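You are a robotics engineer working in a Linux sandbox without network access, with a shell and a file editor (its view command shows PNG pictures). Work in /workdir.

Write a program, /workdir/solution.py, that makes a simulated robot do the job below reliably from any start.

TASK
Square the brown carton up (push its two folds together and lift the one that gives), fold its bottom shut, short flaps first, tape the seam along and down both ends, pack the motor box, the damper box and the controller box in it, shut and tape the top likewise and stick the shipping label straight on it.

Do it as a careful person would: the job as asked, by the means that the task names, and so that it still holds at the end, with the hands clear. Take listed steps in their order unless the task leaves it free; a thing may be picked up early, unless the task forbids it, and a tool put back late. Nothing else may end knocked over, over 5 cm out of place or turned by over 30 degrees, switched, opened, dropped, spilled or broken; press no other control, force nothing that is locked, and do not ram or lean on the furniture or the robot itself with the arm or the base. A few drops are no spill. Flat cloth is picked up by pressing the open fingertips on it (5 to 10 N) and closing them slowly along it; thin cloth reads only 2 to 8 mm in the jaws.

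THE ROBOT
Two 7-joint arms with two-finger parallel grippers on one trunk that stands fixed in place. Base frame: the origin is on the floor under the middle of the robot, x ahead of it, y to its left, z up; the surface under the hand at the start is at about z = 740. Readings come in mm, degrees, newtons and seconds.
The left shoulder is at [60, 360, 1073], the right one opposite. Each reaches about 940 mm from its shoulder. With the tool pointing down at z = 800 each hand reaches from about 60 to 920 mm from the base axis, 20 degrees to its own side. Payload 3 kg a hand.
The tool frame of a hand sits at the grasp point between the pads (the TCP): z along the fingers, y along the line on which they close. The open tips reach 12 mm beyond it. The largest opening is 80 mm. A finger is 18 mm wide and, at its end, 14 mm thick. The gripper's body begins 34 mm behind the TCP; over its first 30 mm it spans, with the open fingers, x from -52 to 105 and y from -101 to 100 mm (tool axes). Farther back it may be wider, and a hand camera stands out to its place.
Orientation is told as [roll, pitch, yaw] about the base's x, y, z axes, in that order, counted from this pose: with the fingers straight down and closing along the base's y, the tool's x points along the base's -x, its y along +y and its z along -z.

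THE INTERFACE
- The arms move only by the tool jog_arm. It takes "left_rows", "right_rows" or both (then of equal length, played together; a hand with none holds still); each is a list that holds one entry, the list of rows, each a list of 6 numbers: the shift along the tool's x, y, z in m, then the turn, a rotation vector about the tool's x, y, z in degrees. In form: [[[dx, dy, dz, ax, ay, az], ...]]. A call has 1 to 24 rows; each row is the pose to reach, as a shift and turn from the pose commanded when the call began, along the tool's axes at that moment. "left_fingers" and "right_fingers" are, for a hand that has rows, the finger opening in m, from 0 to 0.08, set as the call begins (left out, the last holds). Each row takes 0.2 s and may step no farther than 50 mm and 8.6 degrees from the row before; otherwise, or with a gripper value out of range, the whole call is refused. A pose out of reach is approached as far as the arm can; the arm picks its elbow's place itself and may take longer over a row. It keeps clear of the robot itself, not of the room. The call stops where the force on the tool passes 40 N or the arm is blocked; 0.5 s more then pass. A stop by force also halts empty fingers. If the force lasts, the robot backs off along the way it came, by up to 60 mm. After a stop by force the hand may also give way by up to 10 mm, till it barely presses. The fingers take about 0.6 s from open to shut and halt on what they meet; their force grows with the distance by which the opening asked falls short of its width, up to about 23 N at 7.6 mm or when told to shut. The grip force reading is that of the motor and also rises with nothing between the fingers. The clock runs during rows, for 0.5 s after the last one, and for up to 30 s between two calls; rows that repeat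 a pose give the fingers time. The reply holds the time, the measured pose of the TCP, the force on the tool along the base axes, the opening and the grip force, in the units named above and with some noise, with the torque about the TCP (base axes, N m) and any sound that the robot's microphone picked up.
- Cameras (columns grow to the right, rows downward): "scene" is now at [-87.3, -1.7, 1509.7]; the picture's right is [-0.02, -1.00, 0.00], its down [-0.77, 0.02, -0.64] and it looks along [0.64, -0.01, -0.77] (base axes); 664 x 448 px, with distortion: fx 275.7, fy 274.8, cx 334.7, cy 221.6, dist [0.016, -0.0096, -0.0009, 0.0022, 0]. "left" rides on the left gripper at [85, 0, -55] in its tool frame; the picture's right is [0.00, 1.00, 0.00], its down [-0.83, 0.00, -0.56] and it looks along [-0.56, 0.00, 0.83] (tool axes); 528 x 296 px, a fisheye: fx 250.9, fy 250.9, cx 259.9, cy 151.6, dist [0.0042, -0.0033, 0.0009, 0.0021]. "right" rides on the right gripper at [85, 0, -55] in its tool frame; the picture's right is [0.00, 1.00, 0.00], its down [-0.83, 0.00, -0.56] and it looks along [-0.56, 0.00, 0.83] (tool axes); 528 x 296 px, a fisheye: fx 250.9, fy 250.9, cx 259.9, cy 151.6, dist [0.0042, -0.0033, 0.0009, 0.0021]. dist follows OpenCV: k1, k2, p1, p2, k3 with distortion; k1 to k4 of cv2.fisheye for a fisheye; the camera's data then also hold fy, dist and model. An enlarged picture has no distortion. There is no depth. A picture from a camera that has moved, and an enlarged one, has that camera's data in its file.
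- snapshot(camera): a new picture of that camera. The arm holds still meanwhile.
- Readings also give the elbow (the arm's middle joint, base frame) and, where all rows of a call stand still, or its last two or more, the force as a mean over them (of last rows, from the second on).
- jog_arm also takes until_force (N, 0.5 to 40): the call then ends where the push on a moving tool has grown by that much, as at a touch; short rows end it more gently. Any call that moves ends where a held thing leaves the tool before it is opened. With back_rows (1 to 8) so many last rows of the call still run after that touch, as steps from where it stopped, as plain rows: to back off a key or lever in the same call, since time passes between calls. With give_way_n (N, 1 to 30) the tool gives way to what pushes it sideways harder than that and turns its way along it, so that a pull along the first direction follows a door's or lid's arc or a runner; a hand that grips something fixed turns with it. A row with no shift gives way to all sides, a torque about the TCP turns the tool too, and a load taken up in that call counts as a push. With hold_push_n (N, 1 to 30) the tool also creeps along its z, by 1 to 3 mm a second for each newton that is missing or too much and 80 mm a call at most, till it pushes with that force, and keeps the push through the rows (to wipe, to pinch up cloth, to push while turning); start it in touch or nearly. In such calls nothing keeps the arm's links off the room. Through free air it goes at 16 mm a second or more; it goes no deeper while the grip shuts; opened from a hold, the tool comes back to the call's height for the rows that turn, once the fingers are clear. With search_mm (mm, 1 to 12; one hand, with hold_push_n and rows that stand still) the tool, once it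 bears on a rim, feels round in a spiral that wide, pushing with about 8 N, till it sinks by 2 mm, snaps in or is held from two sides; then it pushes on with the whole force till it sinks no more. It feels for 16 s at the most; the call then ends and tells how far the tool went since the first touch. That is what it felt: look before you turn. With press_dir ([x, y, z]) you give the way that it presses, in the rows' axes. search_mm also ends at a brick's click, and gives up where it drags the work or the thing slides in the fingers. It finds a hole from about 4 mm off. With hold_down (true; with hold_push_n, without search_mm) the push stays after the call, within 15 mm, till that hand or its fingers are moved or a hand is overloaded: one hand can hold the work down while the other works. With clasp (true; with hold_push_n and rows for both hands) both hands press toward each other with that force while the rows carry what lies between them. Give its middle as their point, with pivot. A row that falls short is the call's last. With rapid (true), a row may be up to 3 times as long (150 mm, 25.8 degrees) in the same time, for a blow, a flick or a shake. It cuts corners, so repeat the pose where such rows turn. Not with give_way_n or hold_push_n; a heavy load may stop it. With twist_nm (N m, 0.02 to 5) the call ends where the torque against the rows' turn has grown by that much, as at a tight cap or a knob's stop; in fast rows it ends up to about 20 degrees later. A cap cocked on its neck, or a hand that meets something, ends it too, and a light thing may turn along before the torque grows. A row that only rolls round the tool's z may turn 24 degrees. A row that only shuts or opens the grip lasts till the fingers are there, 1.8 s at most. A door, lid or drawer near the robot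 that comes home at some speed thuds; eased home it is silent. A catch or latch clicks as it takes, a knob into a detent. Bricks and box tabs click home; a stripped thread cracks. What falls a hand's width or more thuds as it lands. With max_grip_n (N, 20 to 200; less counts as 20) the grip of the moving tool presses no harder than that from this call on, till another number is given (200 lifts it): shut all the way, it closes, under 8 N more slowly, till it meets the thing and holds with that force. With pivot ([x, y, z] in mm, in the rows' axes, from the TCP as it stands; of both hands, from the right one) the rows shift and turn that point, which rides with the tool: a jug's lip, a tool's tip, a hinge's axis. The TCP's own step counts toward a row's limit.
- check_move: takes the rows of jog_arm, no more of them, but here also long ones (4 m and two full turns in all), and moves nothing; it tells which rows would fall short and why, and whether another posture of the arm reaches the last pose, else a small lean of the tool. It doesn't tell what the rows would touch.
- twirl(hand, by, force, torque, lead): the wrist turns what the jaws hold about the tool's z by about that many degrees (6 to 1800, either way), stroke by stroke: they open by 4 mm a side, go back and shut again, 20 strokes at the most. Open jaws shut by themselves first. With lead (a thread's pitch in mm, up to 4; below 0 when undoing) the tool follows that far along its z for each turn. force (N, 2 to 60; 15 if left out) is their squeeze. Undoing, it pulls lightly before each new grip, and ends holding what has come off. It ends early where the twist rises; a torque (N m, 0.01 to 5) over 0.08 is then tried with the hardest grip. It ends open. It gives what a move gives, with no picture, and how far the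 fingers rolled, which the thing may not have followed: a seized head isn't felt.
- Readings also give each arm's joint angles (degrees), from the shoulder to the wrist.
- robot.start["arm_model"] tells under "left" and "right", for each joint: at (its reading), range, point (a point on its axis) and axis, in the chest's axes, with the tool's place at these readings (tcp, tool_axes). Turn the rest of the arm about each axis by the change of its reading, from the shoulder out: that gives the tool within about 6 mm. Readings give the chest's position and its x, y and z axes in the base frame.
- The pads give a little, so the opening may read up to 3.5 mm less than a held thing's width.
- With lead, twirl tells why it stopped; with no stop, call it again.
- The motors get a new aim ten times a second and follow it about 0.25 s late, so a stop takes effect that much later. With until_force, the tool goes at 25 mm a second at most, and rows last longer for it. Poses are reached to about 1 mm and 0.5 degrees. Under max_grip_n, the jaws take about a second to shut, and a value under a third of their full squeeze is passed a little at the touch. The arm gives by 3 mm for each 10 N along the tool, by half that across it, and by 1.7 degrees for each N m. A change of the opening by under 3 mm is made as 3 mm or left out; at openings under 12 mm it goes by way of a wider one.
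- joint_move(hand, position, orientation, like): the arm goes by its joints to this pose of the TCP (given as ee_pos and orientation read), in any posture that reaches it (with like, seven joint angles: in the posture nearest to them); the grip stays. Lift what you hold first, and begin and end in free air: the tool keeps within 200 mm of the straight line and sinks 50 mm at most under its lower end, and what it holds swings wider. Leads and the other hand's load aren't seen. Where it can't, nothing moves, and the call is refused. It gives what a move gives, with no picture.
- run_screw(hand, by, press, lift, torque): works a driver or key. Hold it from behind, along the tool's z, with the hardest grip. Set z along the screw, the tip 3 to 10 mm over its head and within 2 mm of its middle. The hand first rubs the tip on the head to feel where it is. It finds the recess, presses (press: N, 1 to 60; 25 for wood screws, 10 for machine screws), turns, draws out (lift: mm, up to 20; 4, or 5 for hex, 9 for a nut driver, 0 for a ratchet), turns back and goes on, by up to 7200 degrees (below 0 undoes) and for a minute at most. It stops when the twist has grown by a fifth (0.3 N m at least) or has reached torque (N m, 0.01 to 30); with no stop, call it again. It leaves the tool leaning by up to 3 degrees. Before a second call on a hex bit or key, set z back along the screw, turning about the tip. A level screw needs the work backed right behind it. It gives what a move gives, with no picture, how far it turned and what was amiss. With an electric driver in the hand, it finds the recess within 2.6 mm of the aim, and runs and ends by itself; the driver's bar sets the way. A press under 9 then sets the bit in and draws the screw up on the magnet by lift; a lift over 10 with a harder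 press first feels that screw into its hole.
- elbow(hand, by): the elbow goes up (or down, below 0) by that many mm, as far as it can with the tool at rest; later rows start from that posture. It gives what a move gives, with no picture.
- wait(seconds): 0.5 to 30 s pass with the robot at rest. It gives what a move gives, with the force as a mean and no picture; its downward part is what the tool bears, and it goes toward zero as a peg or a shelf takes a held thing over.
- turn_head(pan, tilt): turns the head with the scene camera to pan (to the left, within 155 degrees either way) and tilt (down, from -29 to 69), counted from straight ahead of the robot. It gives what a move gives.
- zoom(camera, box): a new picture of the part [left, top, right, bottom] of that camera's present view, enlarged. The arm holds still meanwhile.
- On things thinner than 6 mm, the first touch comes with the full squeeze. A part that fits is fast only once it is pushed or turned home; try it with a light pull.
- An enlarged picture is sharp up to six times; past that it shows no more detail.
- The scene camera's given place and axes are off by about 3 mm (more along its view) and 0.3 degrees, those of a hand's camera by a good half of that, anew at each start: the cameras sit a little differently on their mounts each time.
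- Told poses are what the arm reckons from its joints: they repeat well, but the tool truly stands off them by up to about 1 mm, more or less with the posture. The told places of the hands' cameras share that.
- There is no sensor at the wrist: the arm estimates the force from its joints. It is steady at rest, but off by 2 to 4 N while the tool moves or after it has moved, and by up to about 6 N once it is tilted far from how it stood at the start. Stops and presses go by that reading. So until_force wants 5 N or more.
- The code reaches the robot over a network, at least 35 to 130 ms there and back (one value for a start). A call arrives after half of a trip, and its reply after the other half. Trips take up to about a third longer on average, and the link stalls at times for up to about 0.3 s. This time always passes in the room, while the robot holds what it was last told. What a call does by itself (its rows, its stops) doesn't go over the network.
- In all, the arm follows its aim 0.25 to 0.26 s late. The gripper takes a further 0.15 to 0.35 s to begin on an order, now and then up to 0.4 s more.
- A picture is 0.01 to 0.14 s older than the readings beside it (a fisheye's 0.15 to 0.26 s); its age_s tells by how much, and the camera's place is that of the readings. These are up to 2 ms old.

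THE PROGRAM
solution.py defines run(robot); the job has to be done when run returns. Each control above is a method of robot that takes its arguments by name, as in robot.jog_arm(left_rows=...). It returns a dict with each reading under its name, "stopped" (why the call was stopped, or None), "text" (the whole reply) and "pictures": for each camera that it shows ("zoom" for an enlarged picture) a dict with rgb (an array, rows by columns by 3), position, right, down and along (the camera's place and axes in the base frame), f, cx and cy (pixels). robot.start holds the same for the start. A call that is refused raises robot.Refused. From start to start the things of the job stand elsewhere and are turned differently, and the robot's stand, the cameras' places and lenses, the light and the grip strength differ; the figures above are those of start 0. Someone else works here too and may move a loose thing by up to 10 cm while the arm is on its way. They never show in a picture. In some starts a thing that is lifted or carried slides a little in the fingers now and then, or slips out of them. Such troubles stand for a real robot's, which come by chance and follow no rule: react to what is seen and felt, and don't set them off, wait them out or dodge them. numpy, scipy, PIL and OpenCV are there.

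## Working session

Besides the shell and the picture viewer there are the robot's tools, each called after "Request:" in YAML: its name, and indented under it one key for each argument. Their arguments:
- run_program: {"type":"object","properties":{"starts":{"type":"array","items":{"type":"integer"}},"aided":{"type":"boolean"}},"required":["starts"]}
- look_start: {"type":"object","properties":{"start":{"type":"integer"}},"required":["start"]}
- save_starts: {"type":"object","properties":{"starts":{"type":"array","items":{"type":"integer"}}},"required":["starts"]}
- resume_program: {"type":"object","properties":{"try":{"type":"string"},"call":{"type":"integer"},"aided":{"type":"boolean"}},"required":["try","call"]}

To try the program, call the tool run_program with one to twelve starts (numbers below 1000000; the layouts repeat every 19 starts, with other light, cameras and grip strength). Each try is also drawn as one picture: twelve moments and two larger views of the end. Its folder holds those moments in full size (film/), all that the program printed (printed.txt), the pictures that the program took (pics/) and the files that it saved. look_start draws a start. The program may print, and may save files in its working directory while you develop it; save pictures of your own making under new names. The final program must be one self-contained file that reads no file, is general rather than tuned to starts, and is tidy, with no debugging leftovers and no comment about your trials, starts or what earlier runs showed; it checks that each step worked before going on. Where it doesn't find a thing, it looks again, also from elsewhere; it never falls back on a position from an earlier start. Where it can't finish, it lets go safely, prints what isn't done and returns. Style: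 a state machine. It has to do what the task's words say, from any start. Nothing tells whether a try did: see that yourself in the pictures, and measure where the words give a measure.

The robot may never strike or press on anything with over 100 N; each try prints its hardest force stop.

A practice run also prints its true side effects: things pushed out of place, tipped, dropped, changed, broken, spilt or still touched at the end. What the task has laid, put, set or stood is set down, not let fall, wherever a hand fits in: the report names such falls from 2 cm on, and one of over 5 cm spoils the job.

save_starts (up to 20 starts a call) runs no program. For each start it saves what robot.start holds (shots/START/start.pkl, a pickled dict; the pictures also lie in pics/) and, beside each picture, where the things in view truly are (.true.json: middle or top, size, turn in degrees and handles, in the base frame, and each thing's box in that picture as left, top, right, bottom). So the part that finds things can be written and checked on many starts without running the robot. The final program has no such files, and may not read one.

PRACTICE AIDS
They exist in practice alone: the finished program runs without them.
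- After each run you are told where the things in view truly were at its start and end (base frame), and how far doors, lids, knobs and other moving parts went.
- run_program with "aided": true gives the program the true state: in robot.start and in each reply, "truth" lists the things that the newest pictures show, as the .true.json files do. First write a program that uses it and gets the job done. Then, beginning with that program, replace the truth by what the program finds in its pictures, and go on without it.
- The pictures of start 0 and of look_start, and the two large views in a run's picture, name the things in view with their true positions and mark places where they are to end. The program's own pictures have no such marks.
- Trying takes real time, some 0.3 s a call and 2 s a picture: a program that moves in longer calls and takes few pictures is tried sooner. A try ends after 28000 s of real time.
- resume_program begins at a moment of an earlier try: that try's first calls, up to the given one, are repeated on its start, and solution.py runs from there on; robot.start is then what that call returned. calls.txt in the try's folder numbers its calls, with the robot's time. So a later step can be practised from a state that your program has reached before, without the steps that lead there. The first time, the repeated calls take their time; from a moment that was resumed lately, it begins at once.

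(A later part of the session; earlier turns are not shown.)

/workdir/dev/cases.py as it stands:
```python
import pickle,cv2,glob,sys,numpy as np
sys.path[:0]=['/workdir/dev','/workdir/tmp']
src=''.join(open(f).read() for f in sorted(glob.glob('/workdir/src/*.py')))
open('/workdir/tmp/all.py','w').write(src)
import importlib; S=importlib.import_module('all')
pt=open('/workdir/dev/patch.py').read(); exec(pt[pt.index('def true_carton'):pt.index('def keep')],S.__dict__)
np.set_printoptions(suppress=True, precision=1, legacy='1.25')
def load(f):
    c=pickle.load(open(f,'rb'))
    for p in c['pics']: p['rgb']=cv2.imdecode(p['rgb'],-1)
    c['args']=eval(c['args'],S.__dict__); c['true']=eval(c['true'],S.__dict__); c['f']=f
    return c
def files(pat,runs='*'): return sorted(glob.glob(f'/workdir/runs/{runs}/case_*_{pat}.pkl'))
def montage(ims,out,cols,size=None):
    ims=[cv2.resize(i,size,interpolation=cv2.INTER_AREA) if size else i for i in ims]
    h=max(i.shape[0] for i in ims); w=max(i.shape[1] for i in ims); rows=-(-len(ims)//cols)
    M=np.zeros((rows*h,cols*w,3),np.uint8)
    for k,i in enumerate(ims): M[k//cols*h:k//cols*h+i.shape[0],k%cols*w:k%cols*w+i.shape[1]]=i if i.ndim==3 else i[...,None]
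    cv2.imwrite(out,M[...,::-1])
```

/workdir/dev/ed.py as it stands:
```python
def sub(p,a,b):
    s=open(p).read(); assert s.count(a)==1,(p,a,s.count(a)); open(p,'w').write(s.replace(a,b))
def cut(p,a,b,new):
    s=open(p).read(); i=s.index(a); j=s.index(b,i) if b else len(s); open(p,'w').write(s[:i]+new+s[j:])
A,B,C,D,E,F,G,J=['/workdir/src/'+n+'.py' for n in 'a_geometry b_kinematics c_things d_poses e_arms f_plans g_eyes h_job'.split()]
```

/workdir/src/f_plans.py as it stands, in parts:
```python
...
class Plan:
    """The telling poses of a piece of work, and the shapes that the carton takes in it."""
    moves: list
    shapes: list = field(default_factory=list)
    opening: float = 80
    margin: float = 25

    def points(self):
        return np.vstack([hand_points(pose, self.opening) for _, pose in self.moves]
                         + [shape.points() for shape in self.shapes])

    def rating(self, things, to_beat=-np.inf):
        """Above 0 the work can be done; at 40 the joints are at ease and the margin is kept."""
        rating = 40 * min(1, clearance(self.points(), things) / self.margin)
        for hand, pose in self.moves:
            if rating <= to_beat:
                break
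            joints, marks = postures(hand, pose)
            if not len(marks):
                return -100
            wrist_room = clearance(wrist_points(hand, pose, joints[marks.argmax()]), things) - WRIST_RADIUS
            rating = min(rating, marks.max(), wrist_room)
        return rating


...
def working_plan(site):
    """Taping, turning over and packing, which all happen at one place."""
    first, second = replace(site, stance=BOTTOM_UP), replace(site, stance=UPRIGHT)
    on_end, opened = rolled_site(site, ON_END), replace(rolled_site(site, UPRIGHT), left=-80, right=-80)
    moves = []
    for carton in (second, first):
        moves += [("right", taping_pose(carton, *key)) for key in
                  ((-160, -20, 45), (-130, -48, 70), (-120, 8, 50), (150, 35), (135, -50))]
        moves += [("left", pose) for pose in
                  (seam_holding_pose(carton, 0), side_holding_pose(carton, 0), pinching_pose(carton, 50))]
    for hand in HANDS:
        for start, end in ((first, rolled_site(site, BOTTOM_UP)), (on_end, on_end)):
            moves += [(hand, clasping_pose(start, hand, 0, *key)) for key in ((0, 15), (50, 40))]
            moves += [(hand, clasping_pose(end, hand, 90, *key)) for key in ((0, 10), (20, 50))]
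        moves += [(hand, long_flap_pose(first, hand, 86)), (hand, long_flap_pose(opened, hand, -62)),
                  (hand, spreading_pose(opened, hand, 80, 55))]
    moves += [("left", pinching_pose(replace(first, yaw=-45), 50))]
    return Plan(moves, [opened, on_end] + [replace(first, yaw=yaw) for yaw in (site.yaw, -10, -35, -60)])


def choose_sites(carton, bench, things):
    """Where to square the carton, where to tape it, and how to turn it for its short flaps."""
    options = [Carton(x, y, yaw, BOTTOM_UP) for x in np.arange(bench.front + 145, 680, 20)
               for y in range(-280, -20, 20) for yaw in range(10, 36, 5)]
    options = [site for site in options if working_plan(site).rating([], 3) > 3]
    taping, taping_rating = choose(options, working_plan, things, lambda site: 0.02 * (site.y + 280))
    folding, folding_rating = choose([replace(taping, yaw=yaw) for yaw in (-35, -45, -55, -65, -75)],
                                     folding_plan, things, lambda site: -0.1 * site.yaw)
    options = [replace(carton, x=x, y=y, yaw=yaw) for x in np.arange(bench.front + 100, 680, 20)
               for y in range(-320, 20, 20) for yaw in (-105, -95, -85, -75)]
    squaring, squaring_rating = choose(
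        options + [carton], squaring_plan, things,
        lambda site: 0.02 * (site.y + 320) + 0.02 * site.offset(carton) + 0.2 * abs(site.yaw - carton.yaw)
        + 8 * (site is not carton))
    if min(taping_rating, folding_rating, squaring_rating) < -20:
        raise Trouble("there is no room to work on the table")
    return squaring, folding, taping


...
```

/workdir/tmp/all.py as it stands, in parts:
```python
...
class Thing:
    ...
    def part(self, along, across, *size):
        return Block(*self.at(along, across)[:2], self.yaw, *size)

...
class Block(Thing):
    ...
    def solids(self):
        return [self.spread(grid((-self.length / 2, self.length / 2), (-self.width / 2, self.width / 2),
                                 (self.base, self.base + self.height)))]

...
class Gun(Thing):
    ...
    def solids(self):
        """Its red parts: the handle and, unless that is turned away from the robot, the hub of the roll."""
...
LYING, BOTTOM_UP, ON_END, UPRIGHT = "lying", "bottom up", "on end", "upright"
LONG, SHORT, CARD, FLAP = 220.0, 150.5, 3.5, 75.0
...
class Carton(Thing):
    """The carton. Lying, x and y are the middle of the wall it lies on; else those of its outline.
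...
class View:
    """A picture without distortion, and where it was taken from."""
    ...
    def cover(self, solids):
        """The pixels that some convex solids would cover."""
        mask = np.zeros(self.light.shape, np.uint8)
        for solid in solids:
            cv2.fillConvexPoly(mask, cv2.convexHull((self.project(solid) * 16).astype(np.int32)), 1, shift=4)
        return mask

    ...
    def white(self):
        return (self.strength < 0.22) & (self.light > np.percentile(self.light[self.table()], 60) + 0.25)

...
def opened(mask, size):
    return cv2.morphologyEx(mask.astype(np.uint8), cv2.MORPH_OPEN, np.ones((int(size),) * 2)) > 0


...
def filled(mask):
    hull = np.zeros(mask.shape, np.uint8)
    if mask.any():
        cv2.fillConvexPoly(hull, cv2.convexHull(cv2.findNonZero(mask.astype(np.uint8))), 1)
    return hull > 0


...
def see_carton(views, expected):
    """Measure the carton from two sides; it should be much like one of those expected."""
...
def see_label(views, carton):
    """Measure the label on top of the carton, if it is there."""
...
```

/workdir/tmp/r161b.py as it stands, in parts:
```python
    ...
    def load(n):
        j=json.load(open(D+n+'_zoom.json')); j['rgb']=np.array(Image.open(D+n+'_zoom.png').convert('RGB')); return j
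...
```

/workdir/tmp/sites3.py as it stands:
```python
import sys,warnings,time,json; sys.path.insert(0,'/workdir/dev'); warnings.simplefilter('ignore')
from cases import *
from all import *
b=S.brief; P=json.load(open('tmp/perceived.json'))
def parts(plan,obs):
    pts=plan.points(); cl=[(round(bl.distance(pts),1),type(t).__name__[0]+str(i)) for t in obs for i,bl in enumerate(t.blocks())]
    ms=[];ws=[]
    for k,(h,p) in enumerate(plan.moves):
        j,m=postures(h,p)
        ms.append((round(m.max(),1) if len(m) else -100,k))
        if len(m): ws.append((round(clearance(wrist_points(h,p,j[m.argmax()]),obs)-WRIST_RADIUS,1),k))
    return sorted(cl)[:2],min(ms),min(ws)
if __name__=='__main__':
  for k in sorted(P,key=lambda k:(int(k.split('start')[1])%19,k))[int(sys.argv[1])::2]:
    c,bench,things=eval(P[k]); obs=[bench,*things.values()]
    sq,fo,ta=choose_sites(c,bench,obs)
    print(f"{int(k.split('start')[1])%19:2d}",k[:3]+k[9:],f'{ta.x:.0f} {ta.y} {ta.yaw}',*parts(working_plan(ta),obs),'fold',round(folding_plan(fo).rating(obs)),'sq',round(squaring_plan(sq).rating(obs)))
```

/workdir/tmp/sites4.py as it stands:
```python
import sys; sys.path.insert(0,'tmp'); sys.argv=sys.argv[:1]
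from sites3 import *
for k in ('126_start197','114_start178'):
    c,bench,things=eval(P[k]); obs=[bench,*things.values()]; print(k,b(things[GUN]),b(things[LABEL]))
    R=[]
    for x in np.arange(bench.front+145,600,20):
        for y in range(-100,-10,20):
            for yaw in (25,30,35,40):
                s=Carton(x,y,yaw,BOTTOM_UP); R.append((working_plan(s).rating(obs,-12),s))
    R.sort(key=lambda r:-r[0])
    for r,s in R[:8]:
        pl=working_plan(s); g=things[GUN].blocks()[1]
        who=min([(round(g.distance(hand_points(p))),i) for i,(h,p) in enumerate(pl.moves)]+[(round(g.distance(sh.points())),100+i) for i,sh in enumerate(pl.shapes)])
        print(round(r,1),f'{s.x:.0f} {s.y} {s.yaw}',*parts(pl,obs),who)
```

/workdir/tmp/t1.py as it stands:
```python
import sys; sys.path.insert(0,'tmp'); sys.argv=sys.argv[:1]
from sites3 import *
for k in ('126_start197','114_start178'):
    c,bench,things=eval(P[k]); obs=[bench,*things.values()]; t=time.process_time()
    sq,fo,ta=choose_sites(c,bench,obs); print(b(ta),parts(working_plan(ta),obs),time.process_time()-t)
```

```bash
cd /workdir && python - <<'E'
import sys; sys.path.insert(0,'dev')
from ed import *
sub(F,'''    options = [site for site in options if working_plan(site).rating([], 3) > 3]
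''','')
sub(F,'''    margin: float = 25
''','''    margin: float = 25
    least_mark: float = -np.inf
''')
sub(F,'''            if not len(marks):
                return -100''','''            if not any(marks > self.least_mark):
                return -100''')
sub(F,'''    return Plan(moves, [opened, on_end] + [replace(first, yaw=yaw) for yaw in (site.yaw, -10, -35, -60)])''',
'''    shapes = [opened, on_end] + [replace(first, yaw=yaw) for yaw in (site.yaw, -10, -35, -60)]
    return Plan(moves, shapes, least_mark=3)''')
E
sed -i 's/for y in range(-100,-10,20)/for y in range(-100,-30,20)/; s/for yaw in (25,30,35,40)/for yaw in (30,35)/' tmp/sites4.py; python tmp/sites4.py; python tmp/t1.py
```

```text
126_start197 G(602.0 -366.5 6.2 0) L(635.6 179.6 185.0 75)
9.0 538 -60 35 [(5.7, 'G1'), (6.2, 'L0')] (11.7, 9) (113.3, 9) (6, 27)
8.4 518 -60 35 [(6.2, 'L0'), (7.8, 'G1')] (8.4, 9) (96.0, 9) (8, 27)
6.7 518 -40 35 [(4.2, 'L1'), (6.2, 'L0')] (7.9, 9) (93.3, 9) (28, 27)
6.7 538 -40 35 [(4.2, 'L1'), (6.2, 'L0')] (11.8, 9) (113.3, 9) (10, 31)
6.7 558 -40 30 [(4.2, 'L1'), (5.7, 'G1')] (8.4, 9) (102.9, 9) (6, 31)
6.1 538 -40 30 [(4.2, 'L1'), (6.2, 'L0')] (6.1, 9) (82.9, 9) (10, 31)
5.7 498 -60 35 [(7.7, 'L1'), (8.5, 'B6')] (5.7, 9) (76.0, 9) (10, 27)
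4.5 498 -40 35 [(4.2, 'L1'), (8.5, 'B6')] (4.5, 9) (76.0, 9) (30, 27)
114_start178 G(602.9 -376.0 2.5 0) L(639.2 178.5 185.0 75)
9.9 542 -60 35 [(6.2, 'L0'), (8.2, 'G1')] (12.5, 9) (117.4, 9) (8, 31)
9.0 522 -60 35 [(6.2, 'L0'), (8.2, 'L1')] (9.0, 9) (97.4, 9) (20, 27)
7.1 542 -60 30 [(6.2, 'L0'), (8.2, 'G1')] (7.1, 9) (87.0, 9) (8, 31)
6.7 522 -40 35 [(4.2, 'L1'), (6.2, 'L0')] (8.6, 9) (97.4, 9) (32, 31)
6.7 542 -40 35 [(4.2, 'L1'), (6.2, 'L0')] (11.7, 11) (117.4, 9) (17, 31)
6.7 542 -40 30 [(4.2, 'L1'), (6.2, 'L0')] (6.7, 9) (87.0, 9) (17, 31)
6.3 502 -60 35 [(6.8, 'L1'), (12.6, 'B6')] (6.3, 9) (80.1, 9) (21, 27)
5.2 502 -40 35 [(4.2, 'L1'), (11.1, 'L0')] (5.2, 9) (77.4, 9) (39, 27)
C(537.8 -60 35 bottom up 90 0 0 0 0 False) ([(5.7, 'G1'), (6.2, 'L0')], (11.7, 9), (113.3, 9)) 20.00252085
C(541.9 -60 35 bottom up 90 0 0 0 0 False) ([(6.2, 'L0'), (8.2, 'G1')], (12.5, 9), (117.4, 9)) 19.026143124
```

```bash
cd /workdir && sort tmp/s0.txt tmp/s1.txt > tmp/s_old.txt; (python tmp/sites3.py 0 > tmp/s0.txt 2>&1 &); sleep 2; python tmp/sites3.py 1 > tmp/s1.txt 2>&1; sleep 30; sort tmp/s0.txt tmp/s1.txt > tmp/s_new.txt; wc -l tmp/s_new.txt; python - <<'E'
o=open('/workdir/tmp/s_old.txt').read().splitlines(); n=open('/workdir/tmp/s_new.txt').read().splitlines()
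for a,b in zip(o,n):
    if a.split()[:5]!=b.split()[:5]: print(' '.join(a.split()[:5]),'->',b.replace("'","")[9:])
E
```

```text
Still running in the background as job /tmp/bash_jobs.1000/88a36981b15e (pid 22983).
```

```bash
cd /workdir && cat > tmp/r189.py <<'E'
import sys; sys.path.insert(0,'tmp'); A=sys.argv[1:]; sys.argv=sys.argv[:1]
from sites3 import *
from PIL import Image
D='runs/126_start189/pics/'
def ld(n):
    j=json.load(open(D+n+'_zoom.json')); j['rgb']=np.array(Image.open(D+n+'_zoom.png').convert('RGB')); return j
ids=[p[-12:-9] for p in sorted(glob.glob(D+'*_zoom.png'))]; print(ids[-6:])
tl,tr=View(ld(ids[1])).table_tint,View(ld(ids[2])).table_tint
ims=[]
for a,c in (ids[-4:-2],ids[-2:]):
    vs=[View(ld(a),tl),View(ld(c),tr)]
    car=see_carton(vs,[Carton(511,-100,35,UPRIGHT,91,90,90,90,90,True)]); lab=see_label(vs,car); print(b(car),b(lab))
    for v,n in zip(vs,(a,c)):
        im=ld(n)['rgb'].copy(); top=v.cover(car.part(0,0,LONG+10,SHORT+20,0,car.rim).solids())>0
        for m,col in ((filled(opened(v.white()&top,3)),(255,0,0)),(v.cover(lab.solids())>0,(0,0,255))):
            cs,_=cv2.findContours(m.astype(np.uint8),cv2.RETR_LIST,cv2.CHAIN_APPROX_NONE); cv2.drawContours(im,cs,-1,col,1)
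        ims.append(im)
montage(ims,'tmp/a.png',4,(390,390))
E
python tmp/r189.py
```

```text
['476', '479', '501', '502', '528', '529']
C(511 -102.6 35.8 upright 93.2 90 90 90 90 True) L(491.6 -80.2 34.8 105.3)
C(510.2 -103.0 35.8 upright 93.0 90 90 90 90 True) L(493.8 -83.1 30.2 105.3)
```

View /workdir/tmp/a.png

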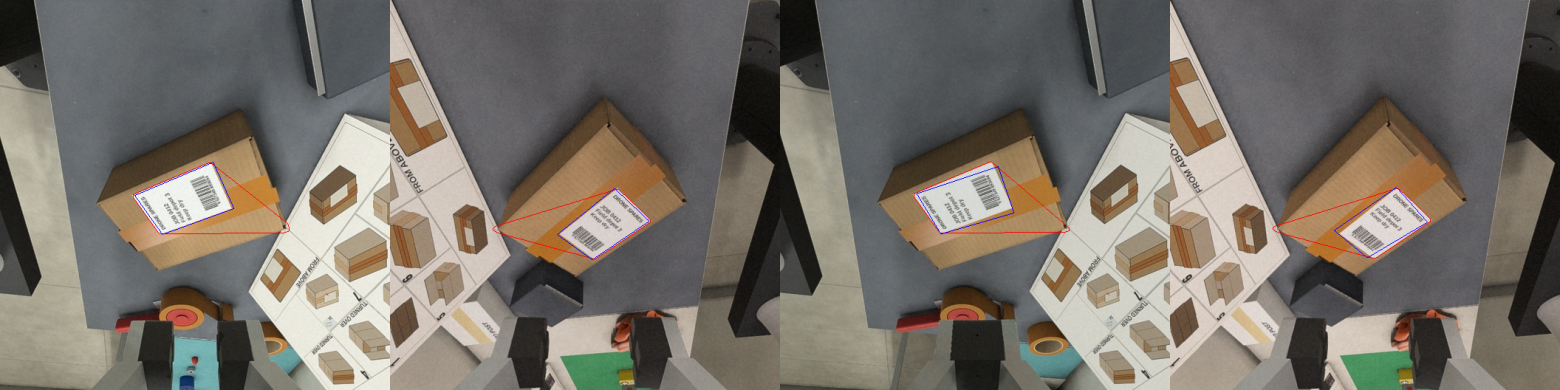

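```bash
cd /workdir && cat /tmp/bash_jobs.1000/88a36981b15e/stdout; ls /tmp/bash_jobs.1000/88a36981b15e; wc -l tmp/s0.txt tmp/s1.txt; pgrep -af sites3
```

```text
64 tmp/s_new.txt
0 09895 543 -120 35 -> 523 -120 35 [(12.6, G1), (29.9, L1)] (12.6, 9) (101.6, 9) fold 26 sq 32
0 114171 541 -120 35 ->  521 -120 35 [(12.2, G1), (26.9, L1)] (12.2, 9) (99.1, 9) fold 25 sq 32
1 103115 505 -120 35 ->  505 -160 35 [(9.8, G1), (12.4, B4)] (13.4, 9) (72.8, 27) fold 30 sq 29
1 114172 502 -140 35 ->  502 -160 35 [(12.8, B6), (16.6, G1)] (12.9, 9) (76.1, 27) fold 30 sq 28
1 126191 523 -100 35 ->  503 -160 35 [(13.3, G1), (13.7, B6)] (13.1, 9) (80.5, 27) fold 30 sq 29
4 103118 549 -80 35 ->  549 -100 35 [(21.7, G1), (38.6, G2)] (14.3, 9) (124.7, 9) fold 26 sq 35
4 114175 551 -80 35 ->  551 -100 35 [(24.8, G1), (38.6, G2)] (14.7, 9) (126.1, 9) fold 26 sq 35
4 126194 551 -80 35 ->  551 -100 35 [(21.0, G1), (38.6, G2)] (14.8, 9) (126.5, 9) fold 26 sq 35
7 103121 499 -80 35 ->  539 -60 35 [(6.2, L0), (6.3, G1)] (11.8, 9) (114.1, 9) fold 24 sq 27
7 114178 502 -80 35 ->  542 -60 35 [(6.2, L0), (8.2, G1)] (12.5, 9) (117.4, 9) fold 24 sq 29
7 126197 518 -80 20 ->  538 -60 35 [(5.7, G1), (6.2, L0)] (11.7, 9) (113.3, 9) fold 23 sq 28
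9 112142 552 -100 35 ->  552 -120 35 [(10.3, G1), (25.9, L1)] (17.0, 9) (130.7, 9) fold 29 sq 33
9 114180 548 -100 35 ->  548 -120 35 [(9.8, G1), (34.7, L1)] (16.4, 9) (126.6, 9) fold 29 sq 33
12 103126 561 -200 35 ->  581 -240 25 [(13.7, G1), (30.1, L1)] (19.9, 0) (121.4, 9) fold 38 sq 32
12 121183 562 -200 35 ->  582 -240 25 [(24.4, G1), (30.3, L1)] (20.0, 0) (122.1, 9) fold 39 sq 33
13 113165 578 -260 25 ->  598 -280 20 [(24.8, L0), (32.4, G1)] (19.4, 11) (121.2, 9) fold 39 sq 38
15 098110 579 -220 30 ->  579 -240 25 [(18.7, G1), (43.4, G2)] (19.8, 0) (119.6, 9) fold 37 sq 39
15 112129 581 -220 30 ->  581 -240 25 [(19.5, G1), (43.7, G2)] (19.9, 0) (121.3, 9) fold 38 sq 37
15 113167 579 -220 30 ->  579 -240 25 [(19.5, G1), (42.1, G2)] (19.7, 0) (119.5, 9) fold 37 sq 39
15 121186 582 -220 30 ->  582 -240 25 [(18.3, G1), (43.3, G2)] (20.0, 0) (121.8, 9) fold 38 sq 37
16 112130 549 -200 35 ->  529 -180 35 [(14.7, L1), (31.0, G1)] (19.0, 17) (103.9, 13) fold 34 sq 34
17 126188 510 -280 30 ->  530 -280 30 [(7.6, G1), (8.5, L0)] (11.4, 17) (53.6, 13) fold 39 sq 22
18 098113 513 -120 35 ->  513 -100 35 [(4.2, L1), (6.2, L0)] (10.2, 9) (74.5, 27) fold 21 sq 29
pid
rc
stderr
stdout
waiter
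  32 tmp/s0.txt
  32 tmp/s1.txt
  64 total
```

```bash
cd /workdir; cat /tmp/bash_jobs.1000/88a36981b15e/stdout | tail -50; wc -l src/*.py; grep -n "def see_label" -A60 src/g_eyes.py
```

```text
64 tmp/s_new.txt
0 09895 543 -120 35 -> 523 -120 35 [(12.6, G1), (29.9, L1)] (12.6, 9) (101.6, 9) fold 26 sq 32
0 114171 541 -120 35 ->  521 -120 35 [(12.2, G1), (26.9, L1)] (12.2, 9) (99.1, 9) fold 25 sq 32
1 103115 505 -120 35 ->  505 -160 35 [(9.8, G1), (12.4, B4)] (13.4, 9) (72.8, 27) fold 30 sq 29
1 114172 502 -140 35 ->  502 -160 35 [(12.8, B6), (16.6, G1)] (12.9, 9) (76.1, 27) fold 30 sq 28
1 126191 523 -100 35 ->  503 -160 35 [(13.3, G1), (13.7, B6)] (13.1, 9) (80.5, 27) fold 30 sq 29
4 103118 549 -80 35 ->  549 -100 35 [(21.7, G1), (38.6, G2)] (14.3, 9) (124.7, 9) fold 26 sq 35
4 114175 551 -80 35 ->  551 -100 35 [(24.8, G1), (38.6, G2)] (14.7, 9) (126.1, 9) fold 26 sq 35
4 126194 551 -80 35 ->  551 -100 35 [(21.0, G1), (38.6, G2)] (14.8, 9) (126.5, 9) fold 26 sq 35
7 103121 499 -80 35 ->  539 -60 35 [(6.2, L0), (6.3, G1)] (11.8, 9) (114.1, 9) fold 24 sq 27
7 114178 502 -80 35 ->  542 -60 35 [(6.2, L0), (8.2, G1)] (12.5, 9) (117.4, 9) fold 24 sq 29
7 126197 518 -80 20 ->  538 -60 35 [(5.7, G1), (6.2, L0)] (11.7, 9) (113.3, 9) fold 23 sq 28
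9 112142 552 -100 35 ->  552 -120 35 [(10.3, G1), (25.9, L1)] (17.0, 9) (130.7, 9) fold 29 sq 33
9 114180 548 -100 35 ->  548 -120 35 [(9.8, G1), (34.7, L1)] (16.4, 9) (126.6, 9) fold 29 sq 33
12 103126 561 -200 35 ->  581 -240 25 [(13.7, G1), (30.1, L1)] (19.9, 0) (121.4, 9) fold 38 sq 32
12 121183 562 -200 35 ->  582 -240 25 [(24.4, G1), (30.3, L1)] (20.0, 0) (122.1, 9) fold 39 sq 33
13 113165 578 -260 25 ->  598 -280 20 [(24.8, L0), (32.4, G1)] (19.4, 11) (121.2, 9) fold 39 sq 38
15 098110 579 -220 30 ->  579 -240 25 [(18.7, G1), (43.4, G2)] (19.8, 0) (119.6, 9) fold 37 sq 39
15 112129 581 -220 30 ->  581 -240 25 [(19.5, G1), (43.7, G2)] (19.9, 0) (121.3, 9) fold 38 sq 37
15 113167 579 -220 30 ->  579 -240 25 [(19.5, G1), (42.1, G2)] (19.7, 0) (119.5, 9) fold 37 sq 39
15 121186 582 -220 30 ->  582 -240 25 [(18.3, G1), (43.3, G2)] (20.0, 0) (121.8, 9) fold 38 sq 37
16 112130 549 -200 35 ->  529 -180 35 [(14.7, L1), (31.0, G1)] (19.0, 17) (103.9, 13) fold 34 sq 34
17 126188 510 -280 30 ->  530 -280 30 [(7.6, G1), (8.5, L0)] (11.4, 17) (53.6, 13) fold 39 sq 22
18 098113 513 -120 35 ->  513 -100 35 [(4.2, L1), (6.2, L0)] (10.2, 9) (74.5, 27) fold 21 sq 29
   94 src/a_geometry.py
   62 src/b_kinematics.py
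  237 src/c_things.py
  202 src/d_poses.py
  126 src/e_arms.py
  262 src/f_plans.py
  330 src/g_eyes.py
  816 src/h_job.py
 2129 total
285:def see_label(views, carton):
286-    """Measure the label on top of the carton, if it is there."""
287-    tops = [view.cover(carton.part(0, 0, LONG + 10, SHORT + 20, 0, carton.rim).solids()) > 0 for view in views]
288-    fit = Fit(LABEL, views, [np.where(filled(opened(view.white() & top, 3)), 1, -1).astype(np.float32)
289-                             for view, top in zip(views, tops)])
290-    label = fit.improve(stuck_label(carton), dict(x=8, y=8, yaw=4), 4)
291-    return label if fit.match(label) > 0.6 else None
292-
293-
294-def see_packed(name, views, carton):
295-    """Whether a few square centimetres of a box's colour show in the carton's mouth."""
296-    mouth = carton.part(0, 0, LONG, SHORT, 0, carton.rim).solids()
297-    return any((opened(view.tinted(name), 3) * view.cover(mouth)).sum() > 300 * view.scale(carton.at(up=50)) ** 2
298-               for view in views)
299-
300-
301-class Eyes:
302-    """Takes enlarged pictures of places in the room."""
303-
304-    def __init__(self, robot, arms):
305-        self.robot, self.arms = robot, arms
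306-        self.cameras = robot.start["pictures"]
307-        self.table_tints = {}
308-        self.scene_error = np.zeros(3)
309-
310-    def close_up(self, name, point, radius):
311-        camera = self.cameras[name]
312-        if name in HANDS:
313-            origin, axes = self.arms.pose(name)
314-            ray = CAMERA_AXES @ (axes.T @ (point - origin) - CAMERA_PLACE)
315-            pixel = unit(ray[:2]) * np.arccos(unit(ray)[2])
316-            reach = radius / np.linalg.norm(ray)
317-        else:
318-            ray = np.array([camera["right"], camera["down"], camera["along"]]) @ (point - camera["position"])
319-            pixel, reach = ray[:2] / ray[2], radius / ray[2]
320-        corners = camera["f"] * (pixel + [[-reach], [reach]]) + (camera["cx"], camera["cy"])
321-        box = np.clip(corners, 0, np.array(camera["rgb"].shape[1::-1]) - 1)
322-        picture = self.robot.zoom(camera=name, box=box.astype(int).ravel().tolist())["pictures"]["zoom"]
323-        view = View(picture, self.table_tints.get(name))
324-        self.table_tints[name] = view.table_tint
325-        if name == "scene":
326-            view.origin -= self.scene_error
327-        return view
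328-
329-    def overview(self):
330-        return self.close_up("scene", np.array([620, -180, TABLE]), 450)
```

```bash
cd /workdir; grep -n "def see_held" -A30 src/g_eyes.py; cat tmp/r189.py; cat tmp/r197.py; cat dev/ed.py
```

```text
231:def see_held(name, view, box):
232-    """Whether a box is between the jaws where it was measured."""
233-    return Fit(name, [view]).improve(box, FINE_STEPS, 3).offset(box) < 7
234-
235-
236-def spot_carton(view, bench, expected):
237-    """Find the carton anywhere on the table, in one of some expected shapes."""
238-    card = opened(view.tinted(CARTON) & ~view.tinted(TAPE), 3)
239-    patch = largest_patch(card & on_bench(view, bench, 0))
240-    if patch.sum() < 500:
241-        raise Lost("the carton is not to be seen")
242-    guesses = []
243-    for carton, angle in product(expected, (0, -30, 30)):
244-        carton = replace(carton, yaw=carton.yaw + angle)
245-        outline = carton.blocks()[0]
246-        shift = view.lift(view.pixels[patch].mean(0), outline.height / 2) - outline.at()
247-        guesses.append(carton.moved(shift))
248-    fit = Fit(CARTON, [view], [view.carton_clue(expected[-1])])
249-    return fit.checked(fit.best(guesses, dict(x=16, y=16, yaw=8), 3), 0.7)
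250-
251-
252-def see_carton(views, expected):
253-    """Measure the carton from two sides; it should be much like one of those expected."""
254-    fit = Fit(CARTON, views, [view.carton_clue(expected[-1]) for view in views])
255-    steps = dict(x=6, y=6, yaw=3)
256-    carton = fit.best(expected, steps, 1)
257-    if carton.shear > 2 and carton.stance != ON_END:
258-        steps["shear"] = 4
259-    if carton.stance in (BOTTOM_UP, UPRIGHT) and not carton.sealed:
260-        steps.update(left=8, right=8)
261-        for flap in ("left", "right", "near", "far"):
import sys; sys.path.insert(0,'tmp'); A=sys.argv[1:]; sys.argv=sys.argv[:1]
from sites3 import *
from PIL import Image
D='runs/126_start189/pics/'
def ld(n):
    j=json.load(open(D+n+'_zoom.json')); j['rgb']=np.array(Image.open(D+n+'_zoom.png').convert('RGB')); return j
ids=[p[-12:-9] for p in sorted(glob.glob(D+'*_zoom.png'))]; print(ids[-6:])
tl,tr=View(ld(ids[1])).table_tint,View(ld(ids[2])).table_tint
ims=[]
for a,c in (ids[-4:-2],ids[-2:]):
    vs=[View(ld(a),tl),View(ld(c),tr)]
    car=see_carton(vs,[Carton(511,-100,35,UPRIGHT,91,90,90,90,90,True)]); lab=see_label(vs,car); print(b(car),b(lab))
    for v,n in zip(vs,(a,c)):
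        im=ld(n)['rgb'].copy(); top=v.cover(car.part(0,0,LONG+10,SHORT+20,0,car.rim).solids())>0
        for m,col in ((filled(opened(v.white()&top,3)),(255,0,0)),(v.cover(lab.solids())>0,(0,0,255))):
            cs,_=cv2.findContours(m.astype(np.uint8),cv2.RETR_LIST,cv2.CHAIN_APPROX_NONE); cv2.drawContours(im,cs,-1,col,1)
        ims.append(im)
montage(ims,'tmp/a.png',4,(390,390))
import sys,warnings,time,json; sys.path.insert(0,'/workdir/dev'); warnings.simplefilter('ignore')
from cases import *
from all import *
from PIL import Image
D='runs/%s/pics/'%sys.argv[1]
def ld(n):
    j=json.load(open(D+n+'_zoom.json')); j['rgb']=np.array(Image.open(D+n+'_zoom.png').convert('RGB')); return j
b=S.brief
ids=[p[-12:-9] for p in sorted(glob.glob(D+'*_zoom.png'))]
v=View(ld(ids[0])); bench=see_bench(v); c0=Carton(0,0,-95,LYING,2)
rough=spot_carton(v,bench,[c0]); vl,vr=View(ld(ids[1])),View(ld(ids[2])); c=see_carton([vl,vr],[rough]); err=np.clip(rough.at(SHORT/2)-c.at(SHORT/2),-20,20)
v2=View(ld(ids[3]),v.table_tint); v2.origin-=err; bench=see_bench(v2)
things={n:spot(n,v2,bench) for n in [GUN,LABEL]}
obs=[bench,*things.values()]
sq,fo,ta=choose_sites(c,bench,obs); print('front',round(bench.front),'leaf',b(bench.leaflet),[b(t) for t in things.values()]); print(b(ta),working_plan(ta).rating(obs),clearance(working_plan(ta).points(),obs))
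for st in (BOTTOM_UP,UPRIGHT):
  cc=replace(ta,stance=st)
  for key in ((150,35),(137,-45),(102,15),(55,8),(0,6.5,24),(-70,3.5,50),(-112,3.5,50),(-124,6.5,55),(-131,0,62),(-131,-8,70),(-114,-10,70),(-114,-48,70),(-160,-20,45),(-170,60,25)):
    p=taping_pose(cc,*key); j,m=postures('right',p); k=m.argmax(); print(st,key,p[0].round(),round(m[k]),j[k].round())
def sub(p,a,b):
    s=open(p).read(); assert s.count(a)==1,(p,a,s.count(a)); open(p,'w').write(s.replace(a,b))
def cut(p,a,b,new):
    s=open(p).read(); i=s.index(a); j=s.index(b,i) if b else len(s); open(p,'w').write(s[:i]+new+s[j:])
A,B,C,D,E,F,G,J=['/workdir/src/'+n+'.py' for n in 'a_geometry b_kinematics c_things d_poses e_arms f_plans g_eyes h_job'.split()]
```

```bash
cd /workdir; cat src/g_eyes.py | sed -n 1,284p
```

```text
# ---------------------------------------------------------------- seeing

CAMERA_PLACE = np.array([85.0, 0, -55])
CAMERA_AXES = np.array([[0, 1, 0], [-0.827, 0, -0.562], [-0.562, 0, 0.827]])
CARTON, TAPE, GUN, LABEL = "carton", "tape", "tape gun", "shipping label"

# Hue, its tolerance and least strength, counted from the colour of the table.
TINTS = {CARTON: (-58, 11, 0.24), TAPE: (-60, 9, 0.6), GUN: (-8, 13, 0.5), "motor box": (133, 22, 0.25),
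         "damper box": (-80, 10, 0.48), "controller box": (-143, 22, 0.33)}
FINE_STEPS = {"x": 4, "y": 4, "yaw": 4}


class Lost(Trouble):
    """A thing is not where it was looked for."""


class Moved(Trouble):
    """A thing was found elsewhere than the plan had it."""


class View:
    """A picture without distortion, and where it was taken from."""

    def __init__(self, picture, table_tint=None):
        self.origin = np.array(picture["position"])
        self.axes = np.array([picture["right"], picture["down"], picture["along"]])
        self.f, self.centre = picture["f"], np.array([picture["cx"], picture["cy"]])
        levels = np.log(cv2.GaussianBlur(picture["rgb"].astype(np.float32), (0, 0), 0.8) + 4)
        self.light = levels[..., 1]
        self.pixels = np.dstack(np.indices(self.light.shape)[::-1])
        tint = levels[..., [0, 2]] - levels[..., [1]]
        self.table_tint = self.find_table_tint(tint) if table_tint is None else table_tint
        red, blue = np.moveaxis(tint - self.table_tint, 2, 0)
        self.hue, self.strength = np.degrees(np.arctan2(blue, red)), np.hypot(red, blue)

    def find_table_tint(self, tint):
        """Of the greys at table height the table's is the bluest."""
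        greys = tint[self.within((400, 800), (-600, 200)) & (np.abs(tint).max(2) < 0.3)]
        if len(greys) < 500:
            raise Lost("the table is not in view")
        blueness = greys[:, 1] - greys[:, 0]
        return np.median(greys[np.abs(blueness - np.percentile(blueness, 75)) < 0.04], axis=0)

    def project(self, points):
        rays = (points - self.origin) @ self.axes.T
        return rays[..., :2] / np.maximum(rays[..., 2:], 5) * self.f + self.centre

    def lift(self, pixels, up=0):
        """The points at a height over the table that pixels show."""
        rays = (pixels - self.centre) / self.f @ self.axes[:2] + self.axes[2]
        return self.origin + rays * (TABLE + up - self.origin[2]) / np.minimum(rays[..., 2:], -1e-3)

    def within(self, xs, ys, up=0):
        x, y, _ = np.moveaxis(self.lift(self.pixels, up), 2, 0)
        return (x > xs[0]) & (x < xs[1]) & (y > ys[0]) & (y < ys[1])

    def scale(self, point):
        return self.f / ((point - self.origin) @ self.axes[2])

    def cover(self, solids):
        """The pixels that some convex solids would cover."""
        mask = np.zeros(self.light.shape, np.uint8)
        for solid in solids:
            cv2.fillConvexPoly(mask, cv2.convexHull((self.project(solid) * 16).astype(np.int32)), 1, shift=4)
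        return mask

    def tinted(self, name):
        hue, tolerance, strength = TINTS[name]
        return (np.abs(wrap(self.hue - hue)) < tolerance) & (self.strength > strength)

    def table(self):
        return self.strength < 0.05

    def white(self):
        return (self.strength < 0.22) & (self.light > np.percentile(self.light[self.table()], 60) + 0.25)

    def clue(self, name, where=True, convex=False):
        """For each pixel: 1 where it shows the thing, -1 where it does not, 0 where it may hide it."""
        if name == LABEL:
            return np.where(closed(self.white() & where, 5), 1, -1).astype(np.float32)
        own, plain = self.tinted(name), self.strength < TINTS[name][2]
        own &= where
        if convex or name in BOX_SIZES:
            own = filled(own & largest_patch(closed(opened(own, 2), self.f // 25)))
            plain |= self.tinted(CARTON) & ~self.tinted(TAPE)
        return np.where(own, 1, np.where(plain, -1, 0)).astype(np.float32)

    def carton_clue(self, expected):
        """Tape may be on the carton or on a roll beside it; what is packed or stuck on is part of the carton."""
        clue = self.clue(CARTON, convex=expected.sealed)
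        if expected.stance == UPRIGHT:
            clue[binary_fill_holes(clue > 0)] = 1
        if not expected.sealed:
            clue[opened(self.tinted(TAPE), 5)] = 0
        return clue


def closed(mask, size):
    return cv2.morphologyEx(mask.astype(np.uint8), cv2.MORPH_CLOSE, np.ones((int(size),) * 2)) > 0


def opened(mask, size):
    return cv2.morphologyEx(mask.astype(np.uint8), cv2.MORPH_OPEN, np.ones((int(size),) * 2)) > 0


def largest_patch(mask):
    _, patches, stats, _ = cv2.connectedComponentsWithStats(mask.astype(np.uint8), connectivity=4)
    return patches == 1 + stats[1:, cv2.CC_STAT_AREA].argmax() if len(stats) > 1 else mask


def filled(mask):
    hull = np.zeros(mask.shape, np.uint8)
    if mask.any():
        cv2.fillConvexPoly(hull, cv2.convexHull(cv2.findNonZero(mask.astype(np.uint8))), 1)
    return hull > 0


class Fit:
    """Matches a thing's outline to the clues in some views."""

    def __init__(self, name, views, clues=None):
        self.name, self.views = name, views
        self.clues = [cv2.GaussianBlur(clue, (0, 0), 1.2) for clue in clues or [view.clue(name) for view in views]]

    def score(self, thing):
        solids = thing.solids()
        return sum(float(cv2.multiply(clue, view.cover(solids), dtype=cv2.CV_32F).sum())
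                   for view, clue in zip(self.views, self.clues))

    def improve(self, thing, steps, halvings):
        """Pattern search over some of a thing's fields."""
        best = self.score(thing)
        for scale in 0.5 ** np.arange(halvings + 1):
            for _ in range(12):
                before = best
                for (name, step), sign in product(steps.items(), (1, -1)):
                    trial = replace(thing, **{name: getattr(thing, name) + sign * step * scale})
                    score = self.score(trial)
                    if score > best + 2 * step * scale:
                        thing, best = trial, score
                if best == before:
                    break
        return thing

    def best(self, guesses, steps, halvings):
        rough = [self.improve(guess, steps, 1) for guess in guesses]
        return self.improve(max(rough, key=self.score), steps, halvings)

    def match(self, thing):
        """The share of the telling pixels in and near the outline that agree with it, in the worst view."""
        shares = []
        for view, clue in zip(self.views, self.clues):
            cover = view.cover(thing.solids())
            near = cv2.dilate(cover, np.ones((3, 3)), iterations=int(np.sqrt(cover.sum()) / 12)) > cover
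            inside = clue[cover > 0]
            agreed, against = (inside > 0.3).sum(), (inside < -0.3).sum() + (clue[near] > 0.3).sum()
            shares.append(agreed / max(agreed + against, 0.3 * cover.sum(), 1))
        return min(shares)

    def checked(self, thing, least):
        if self.match(thing) < least:
            raise Lost(f"the {self.name} is not to be seen")
        return thing


def density(view, mask, size):
    """The share of a mask in a square of some size on the table, round each pixel."""
    return cv2.blur(mask.astype(np.float32), (int(size * view.scale(np.array([600, -150, TABLE]))),) * 2)


def peak(view, values, up):
    return view.lift(view.pixels.reshape(-1, 2)[values.argmax()], up)[:2]


def see_bench(view):
    table = opened(view.table() & ~view.white() & view.within((200, 1100), (-800, 500)), 3)
    table &= largest_patch(closed(table | opened(view.tinted(CARTON), 9), 7))
    x, y, _ = view.lift(view.pixels[table]).T
    front, left = np.percentile(x, 0.3) - 2, np.percentile(y, 99.7) + 4
    white = opened(view.white(), 3)
    border = white & ~np.roll(white, -1, axis=0) & np.roll(view.table() & ~white, -4, axis=0)
    foot = view.lift(view.pixels[border & view.within((front + 300, front + 600), (left - 780, left - 220))])
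    if len(foot) < 50:
        raise Lost("the leaflet is not to be seen")
    lines = [(yaw, depth) for yaw in np.arange(-15, 15.5, 1) for depth in (foot @ heading(yaw))[::5]]
    yaw, depth = max(lines, key=lambda line: (np.abs(foot @ heading(line[0]) - line[1]) < 4).sum())
    ends = np.percentile(foot[np.abs(foot @ heading(yaw) - depth) < 5] @ heading(yaw + 90), (1, 99))
    middle = depth * heading(yaw) + ends.mean() * heading(yaw + 90)
    return Bench(front, left, Block(*middle[:2], yaw, 0, max(420, 830 - np.ptp(ends)), 265))


def on_bench(view, bench, up):
    return view.within((bench.front - 40, bench.front + 560), (bench.left - 980, bench.left + 110), up)


def spot(name, view, bench):
    """Find the gun, the label or a box anywhere on the table."""
    clue = view.clue(name, on_bench(view, bench, 30))
    if name == LABEL:
        dark = view.light < np.median(view.light[view.table()]) - 0.4
        place = peak(view, density(view, clue > 0, 65) ** 2 * density(view, dark & view.table(), 150), 75)
        guesses = [Label(*place, yaw) for yaw in (140, 180, 220)]
    elif name == GUN:
        place = peak(view, density(view, clue > 0, 65), 55)
        guesses = [Gun(*(place - along * heading(yaw)[:2]), yaw) for yaw in range(-60, 61, 30) for along in (36, -89)]
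    else:
        place = peak(view, density(view, clue > 0, 70), 25)
        guesses = [Block(*place, yaw, *BOX_SIZES[name]) for yaw in (0, 45, 90, 135)]
    fit = Fit(name, [view], [clue])
    steps = dict(x=8, y=8, yaw=10)
    thing = fit.best(guesses, steps, 3)
    if fit.match(thing) < 0.75:
        thing = fit.best(thing.guises(), steps, 3)
    return fit.checked(thing, 0.85 if name == LABEL else 0.5)


def see(name, view, expected):
    """Measure the gun, the label or a box from near by."""
    near = view.within((expected.x - 200, expected.x + 200), (expected.y - 110, expected.y + 110), 40)
    fit = Fit(name, [view], [view.clue(name, near)])
    fits = []
    for guise in expected.guises():
        fits.append(fit.best([replace(guise, yaw=guise.yaw + angle) for angle in (0, -15, 15)], FINE_STEPS, 4))
        if fit.match(fits[0]) > 0.95:
            break
    return fit.checked(max(fits, key=fit.score), 0.75)


def see_held(name, view, box):
    """Whether a box is between the jaws where it was measured."""
    return Fit(name, [view]).improve(box, FINE_STEPS, 3).offset(box) < 7


def spot_carton(view, bench, expected):
    """Find the carton anywhere on the table, in one of some expected shapes."""
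    card = opened(view.tinted(CARTON) & ~view.tinted(TAPE), 3)
    patch = largest_patch(card & on_bench(view, bench, 0))
    if patch.sum() < 500:
        raise Lost("the carton is not to be seen")
    guesses = []
    for carton, angle in product(expected, (0, -30, 30)):
        carton = replace(carton, yaw=carton.yaw + angle)
        outline = carton.blocks()[0]
        shift = view.lift(view.pixels[patch].mean(0), outline.height / 2) - outline.at()
        guesses.append(carton.moved(shift))
    fit = Fit(CARTON, [view], [view.carton_clue(expected[-1])])
    return fit.checked(fit.best(guesses, dict(x=16, y=16, yaw=8), 3), 0.7)


def see_carton(views, expected):
    """Measure the carton from two sides; it should be much like one of those expected."""
    fit = Fit(CARTON, views, [view.carton_clue(expected[-1]) for view in views])
    steps = dict(x=6, y=6, yaw=3)
    carton = fit.best(expected, steps, 1)
    if carton.shear > 2 and carton.stance != ON_END:
        steps["shear"] = 4
    if carton.stance in (BOTTOM_UP, UPRIGHT) and not carton.sealed:
        steps.update(left=8, right=8)
        for flap in ("left", "right", "near", "far"):
            carton = max((replace(carton, **{flap: getattr(carton, flap) + change}) for change in range(-90, 91, 15)),
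                         key=lambda trial: fit.score(trial) - 8 * abs(getattr(trial, flap) - getattr(carton, flap)))
    return fit.checked(fit.improve(carton, steps, 4), 0.85)


def see_tape(views, carton):
    """Whether tape covers the seam, the near end in the first view and the far end in the last.

    Each stretch of it is redder than the card beside it.
    """
    def redness(view, along, across, up):
        patch = view.cover([carton.spread(grid(along, across, carton.rim + np.array(up)))]) > 0
        return np.median(view.strength[patch] * cos(view.hue[patch])) if patch.any() else np.nan

    def taped(view, along, up):
        bare = np.mean([redness(view, along, across, up) for across in ((36, 60), (-60, -36))])
        return redness(view, along, (-8, 8), up) > bare + 0.08

    seam = all(any(taped(view, (along, along + 20), (2,)) for view in views) for along in range(-100, 100, 20))
    return seam and all(taped(view, (end * (LONG / 2 + CARD),), up)
                        for view, end in ((views[0], -1), (views[-1], 1)) for up in ((-12, -24), (-24, -36)))
```

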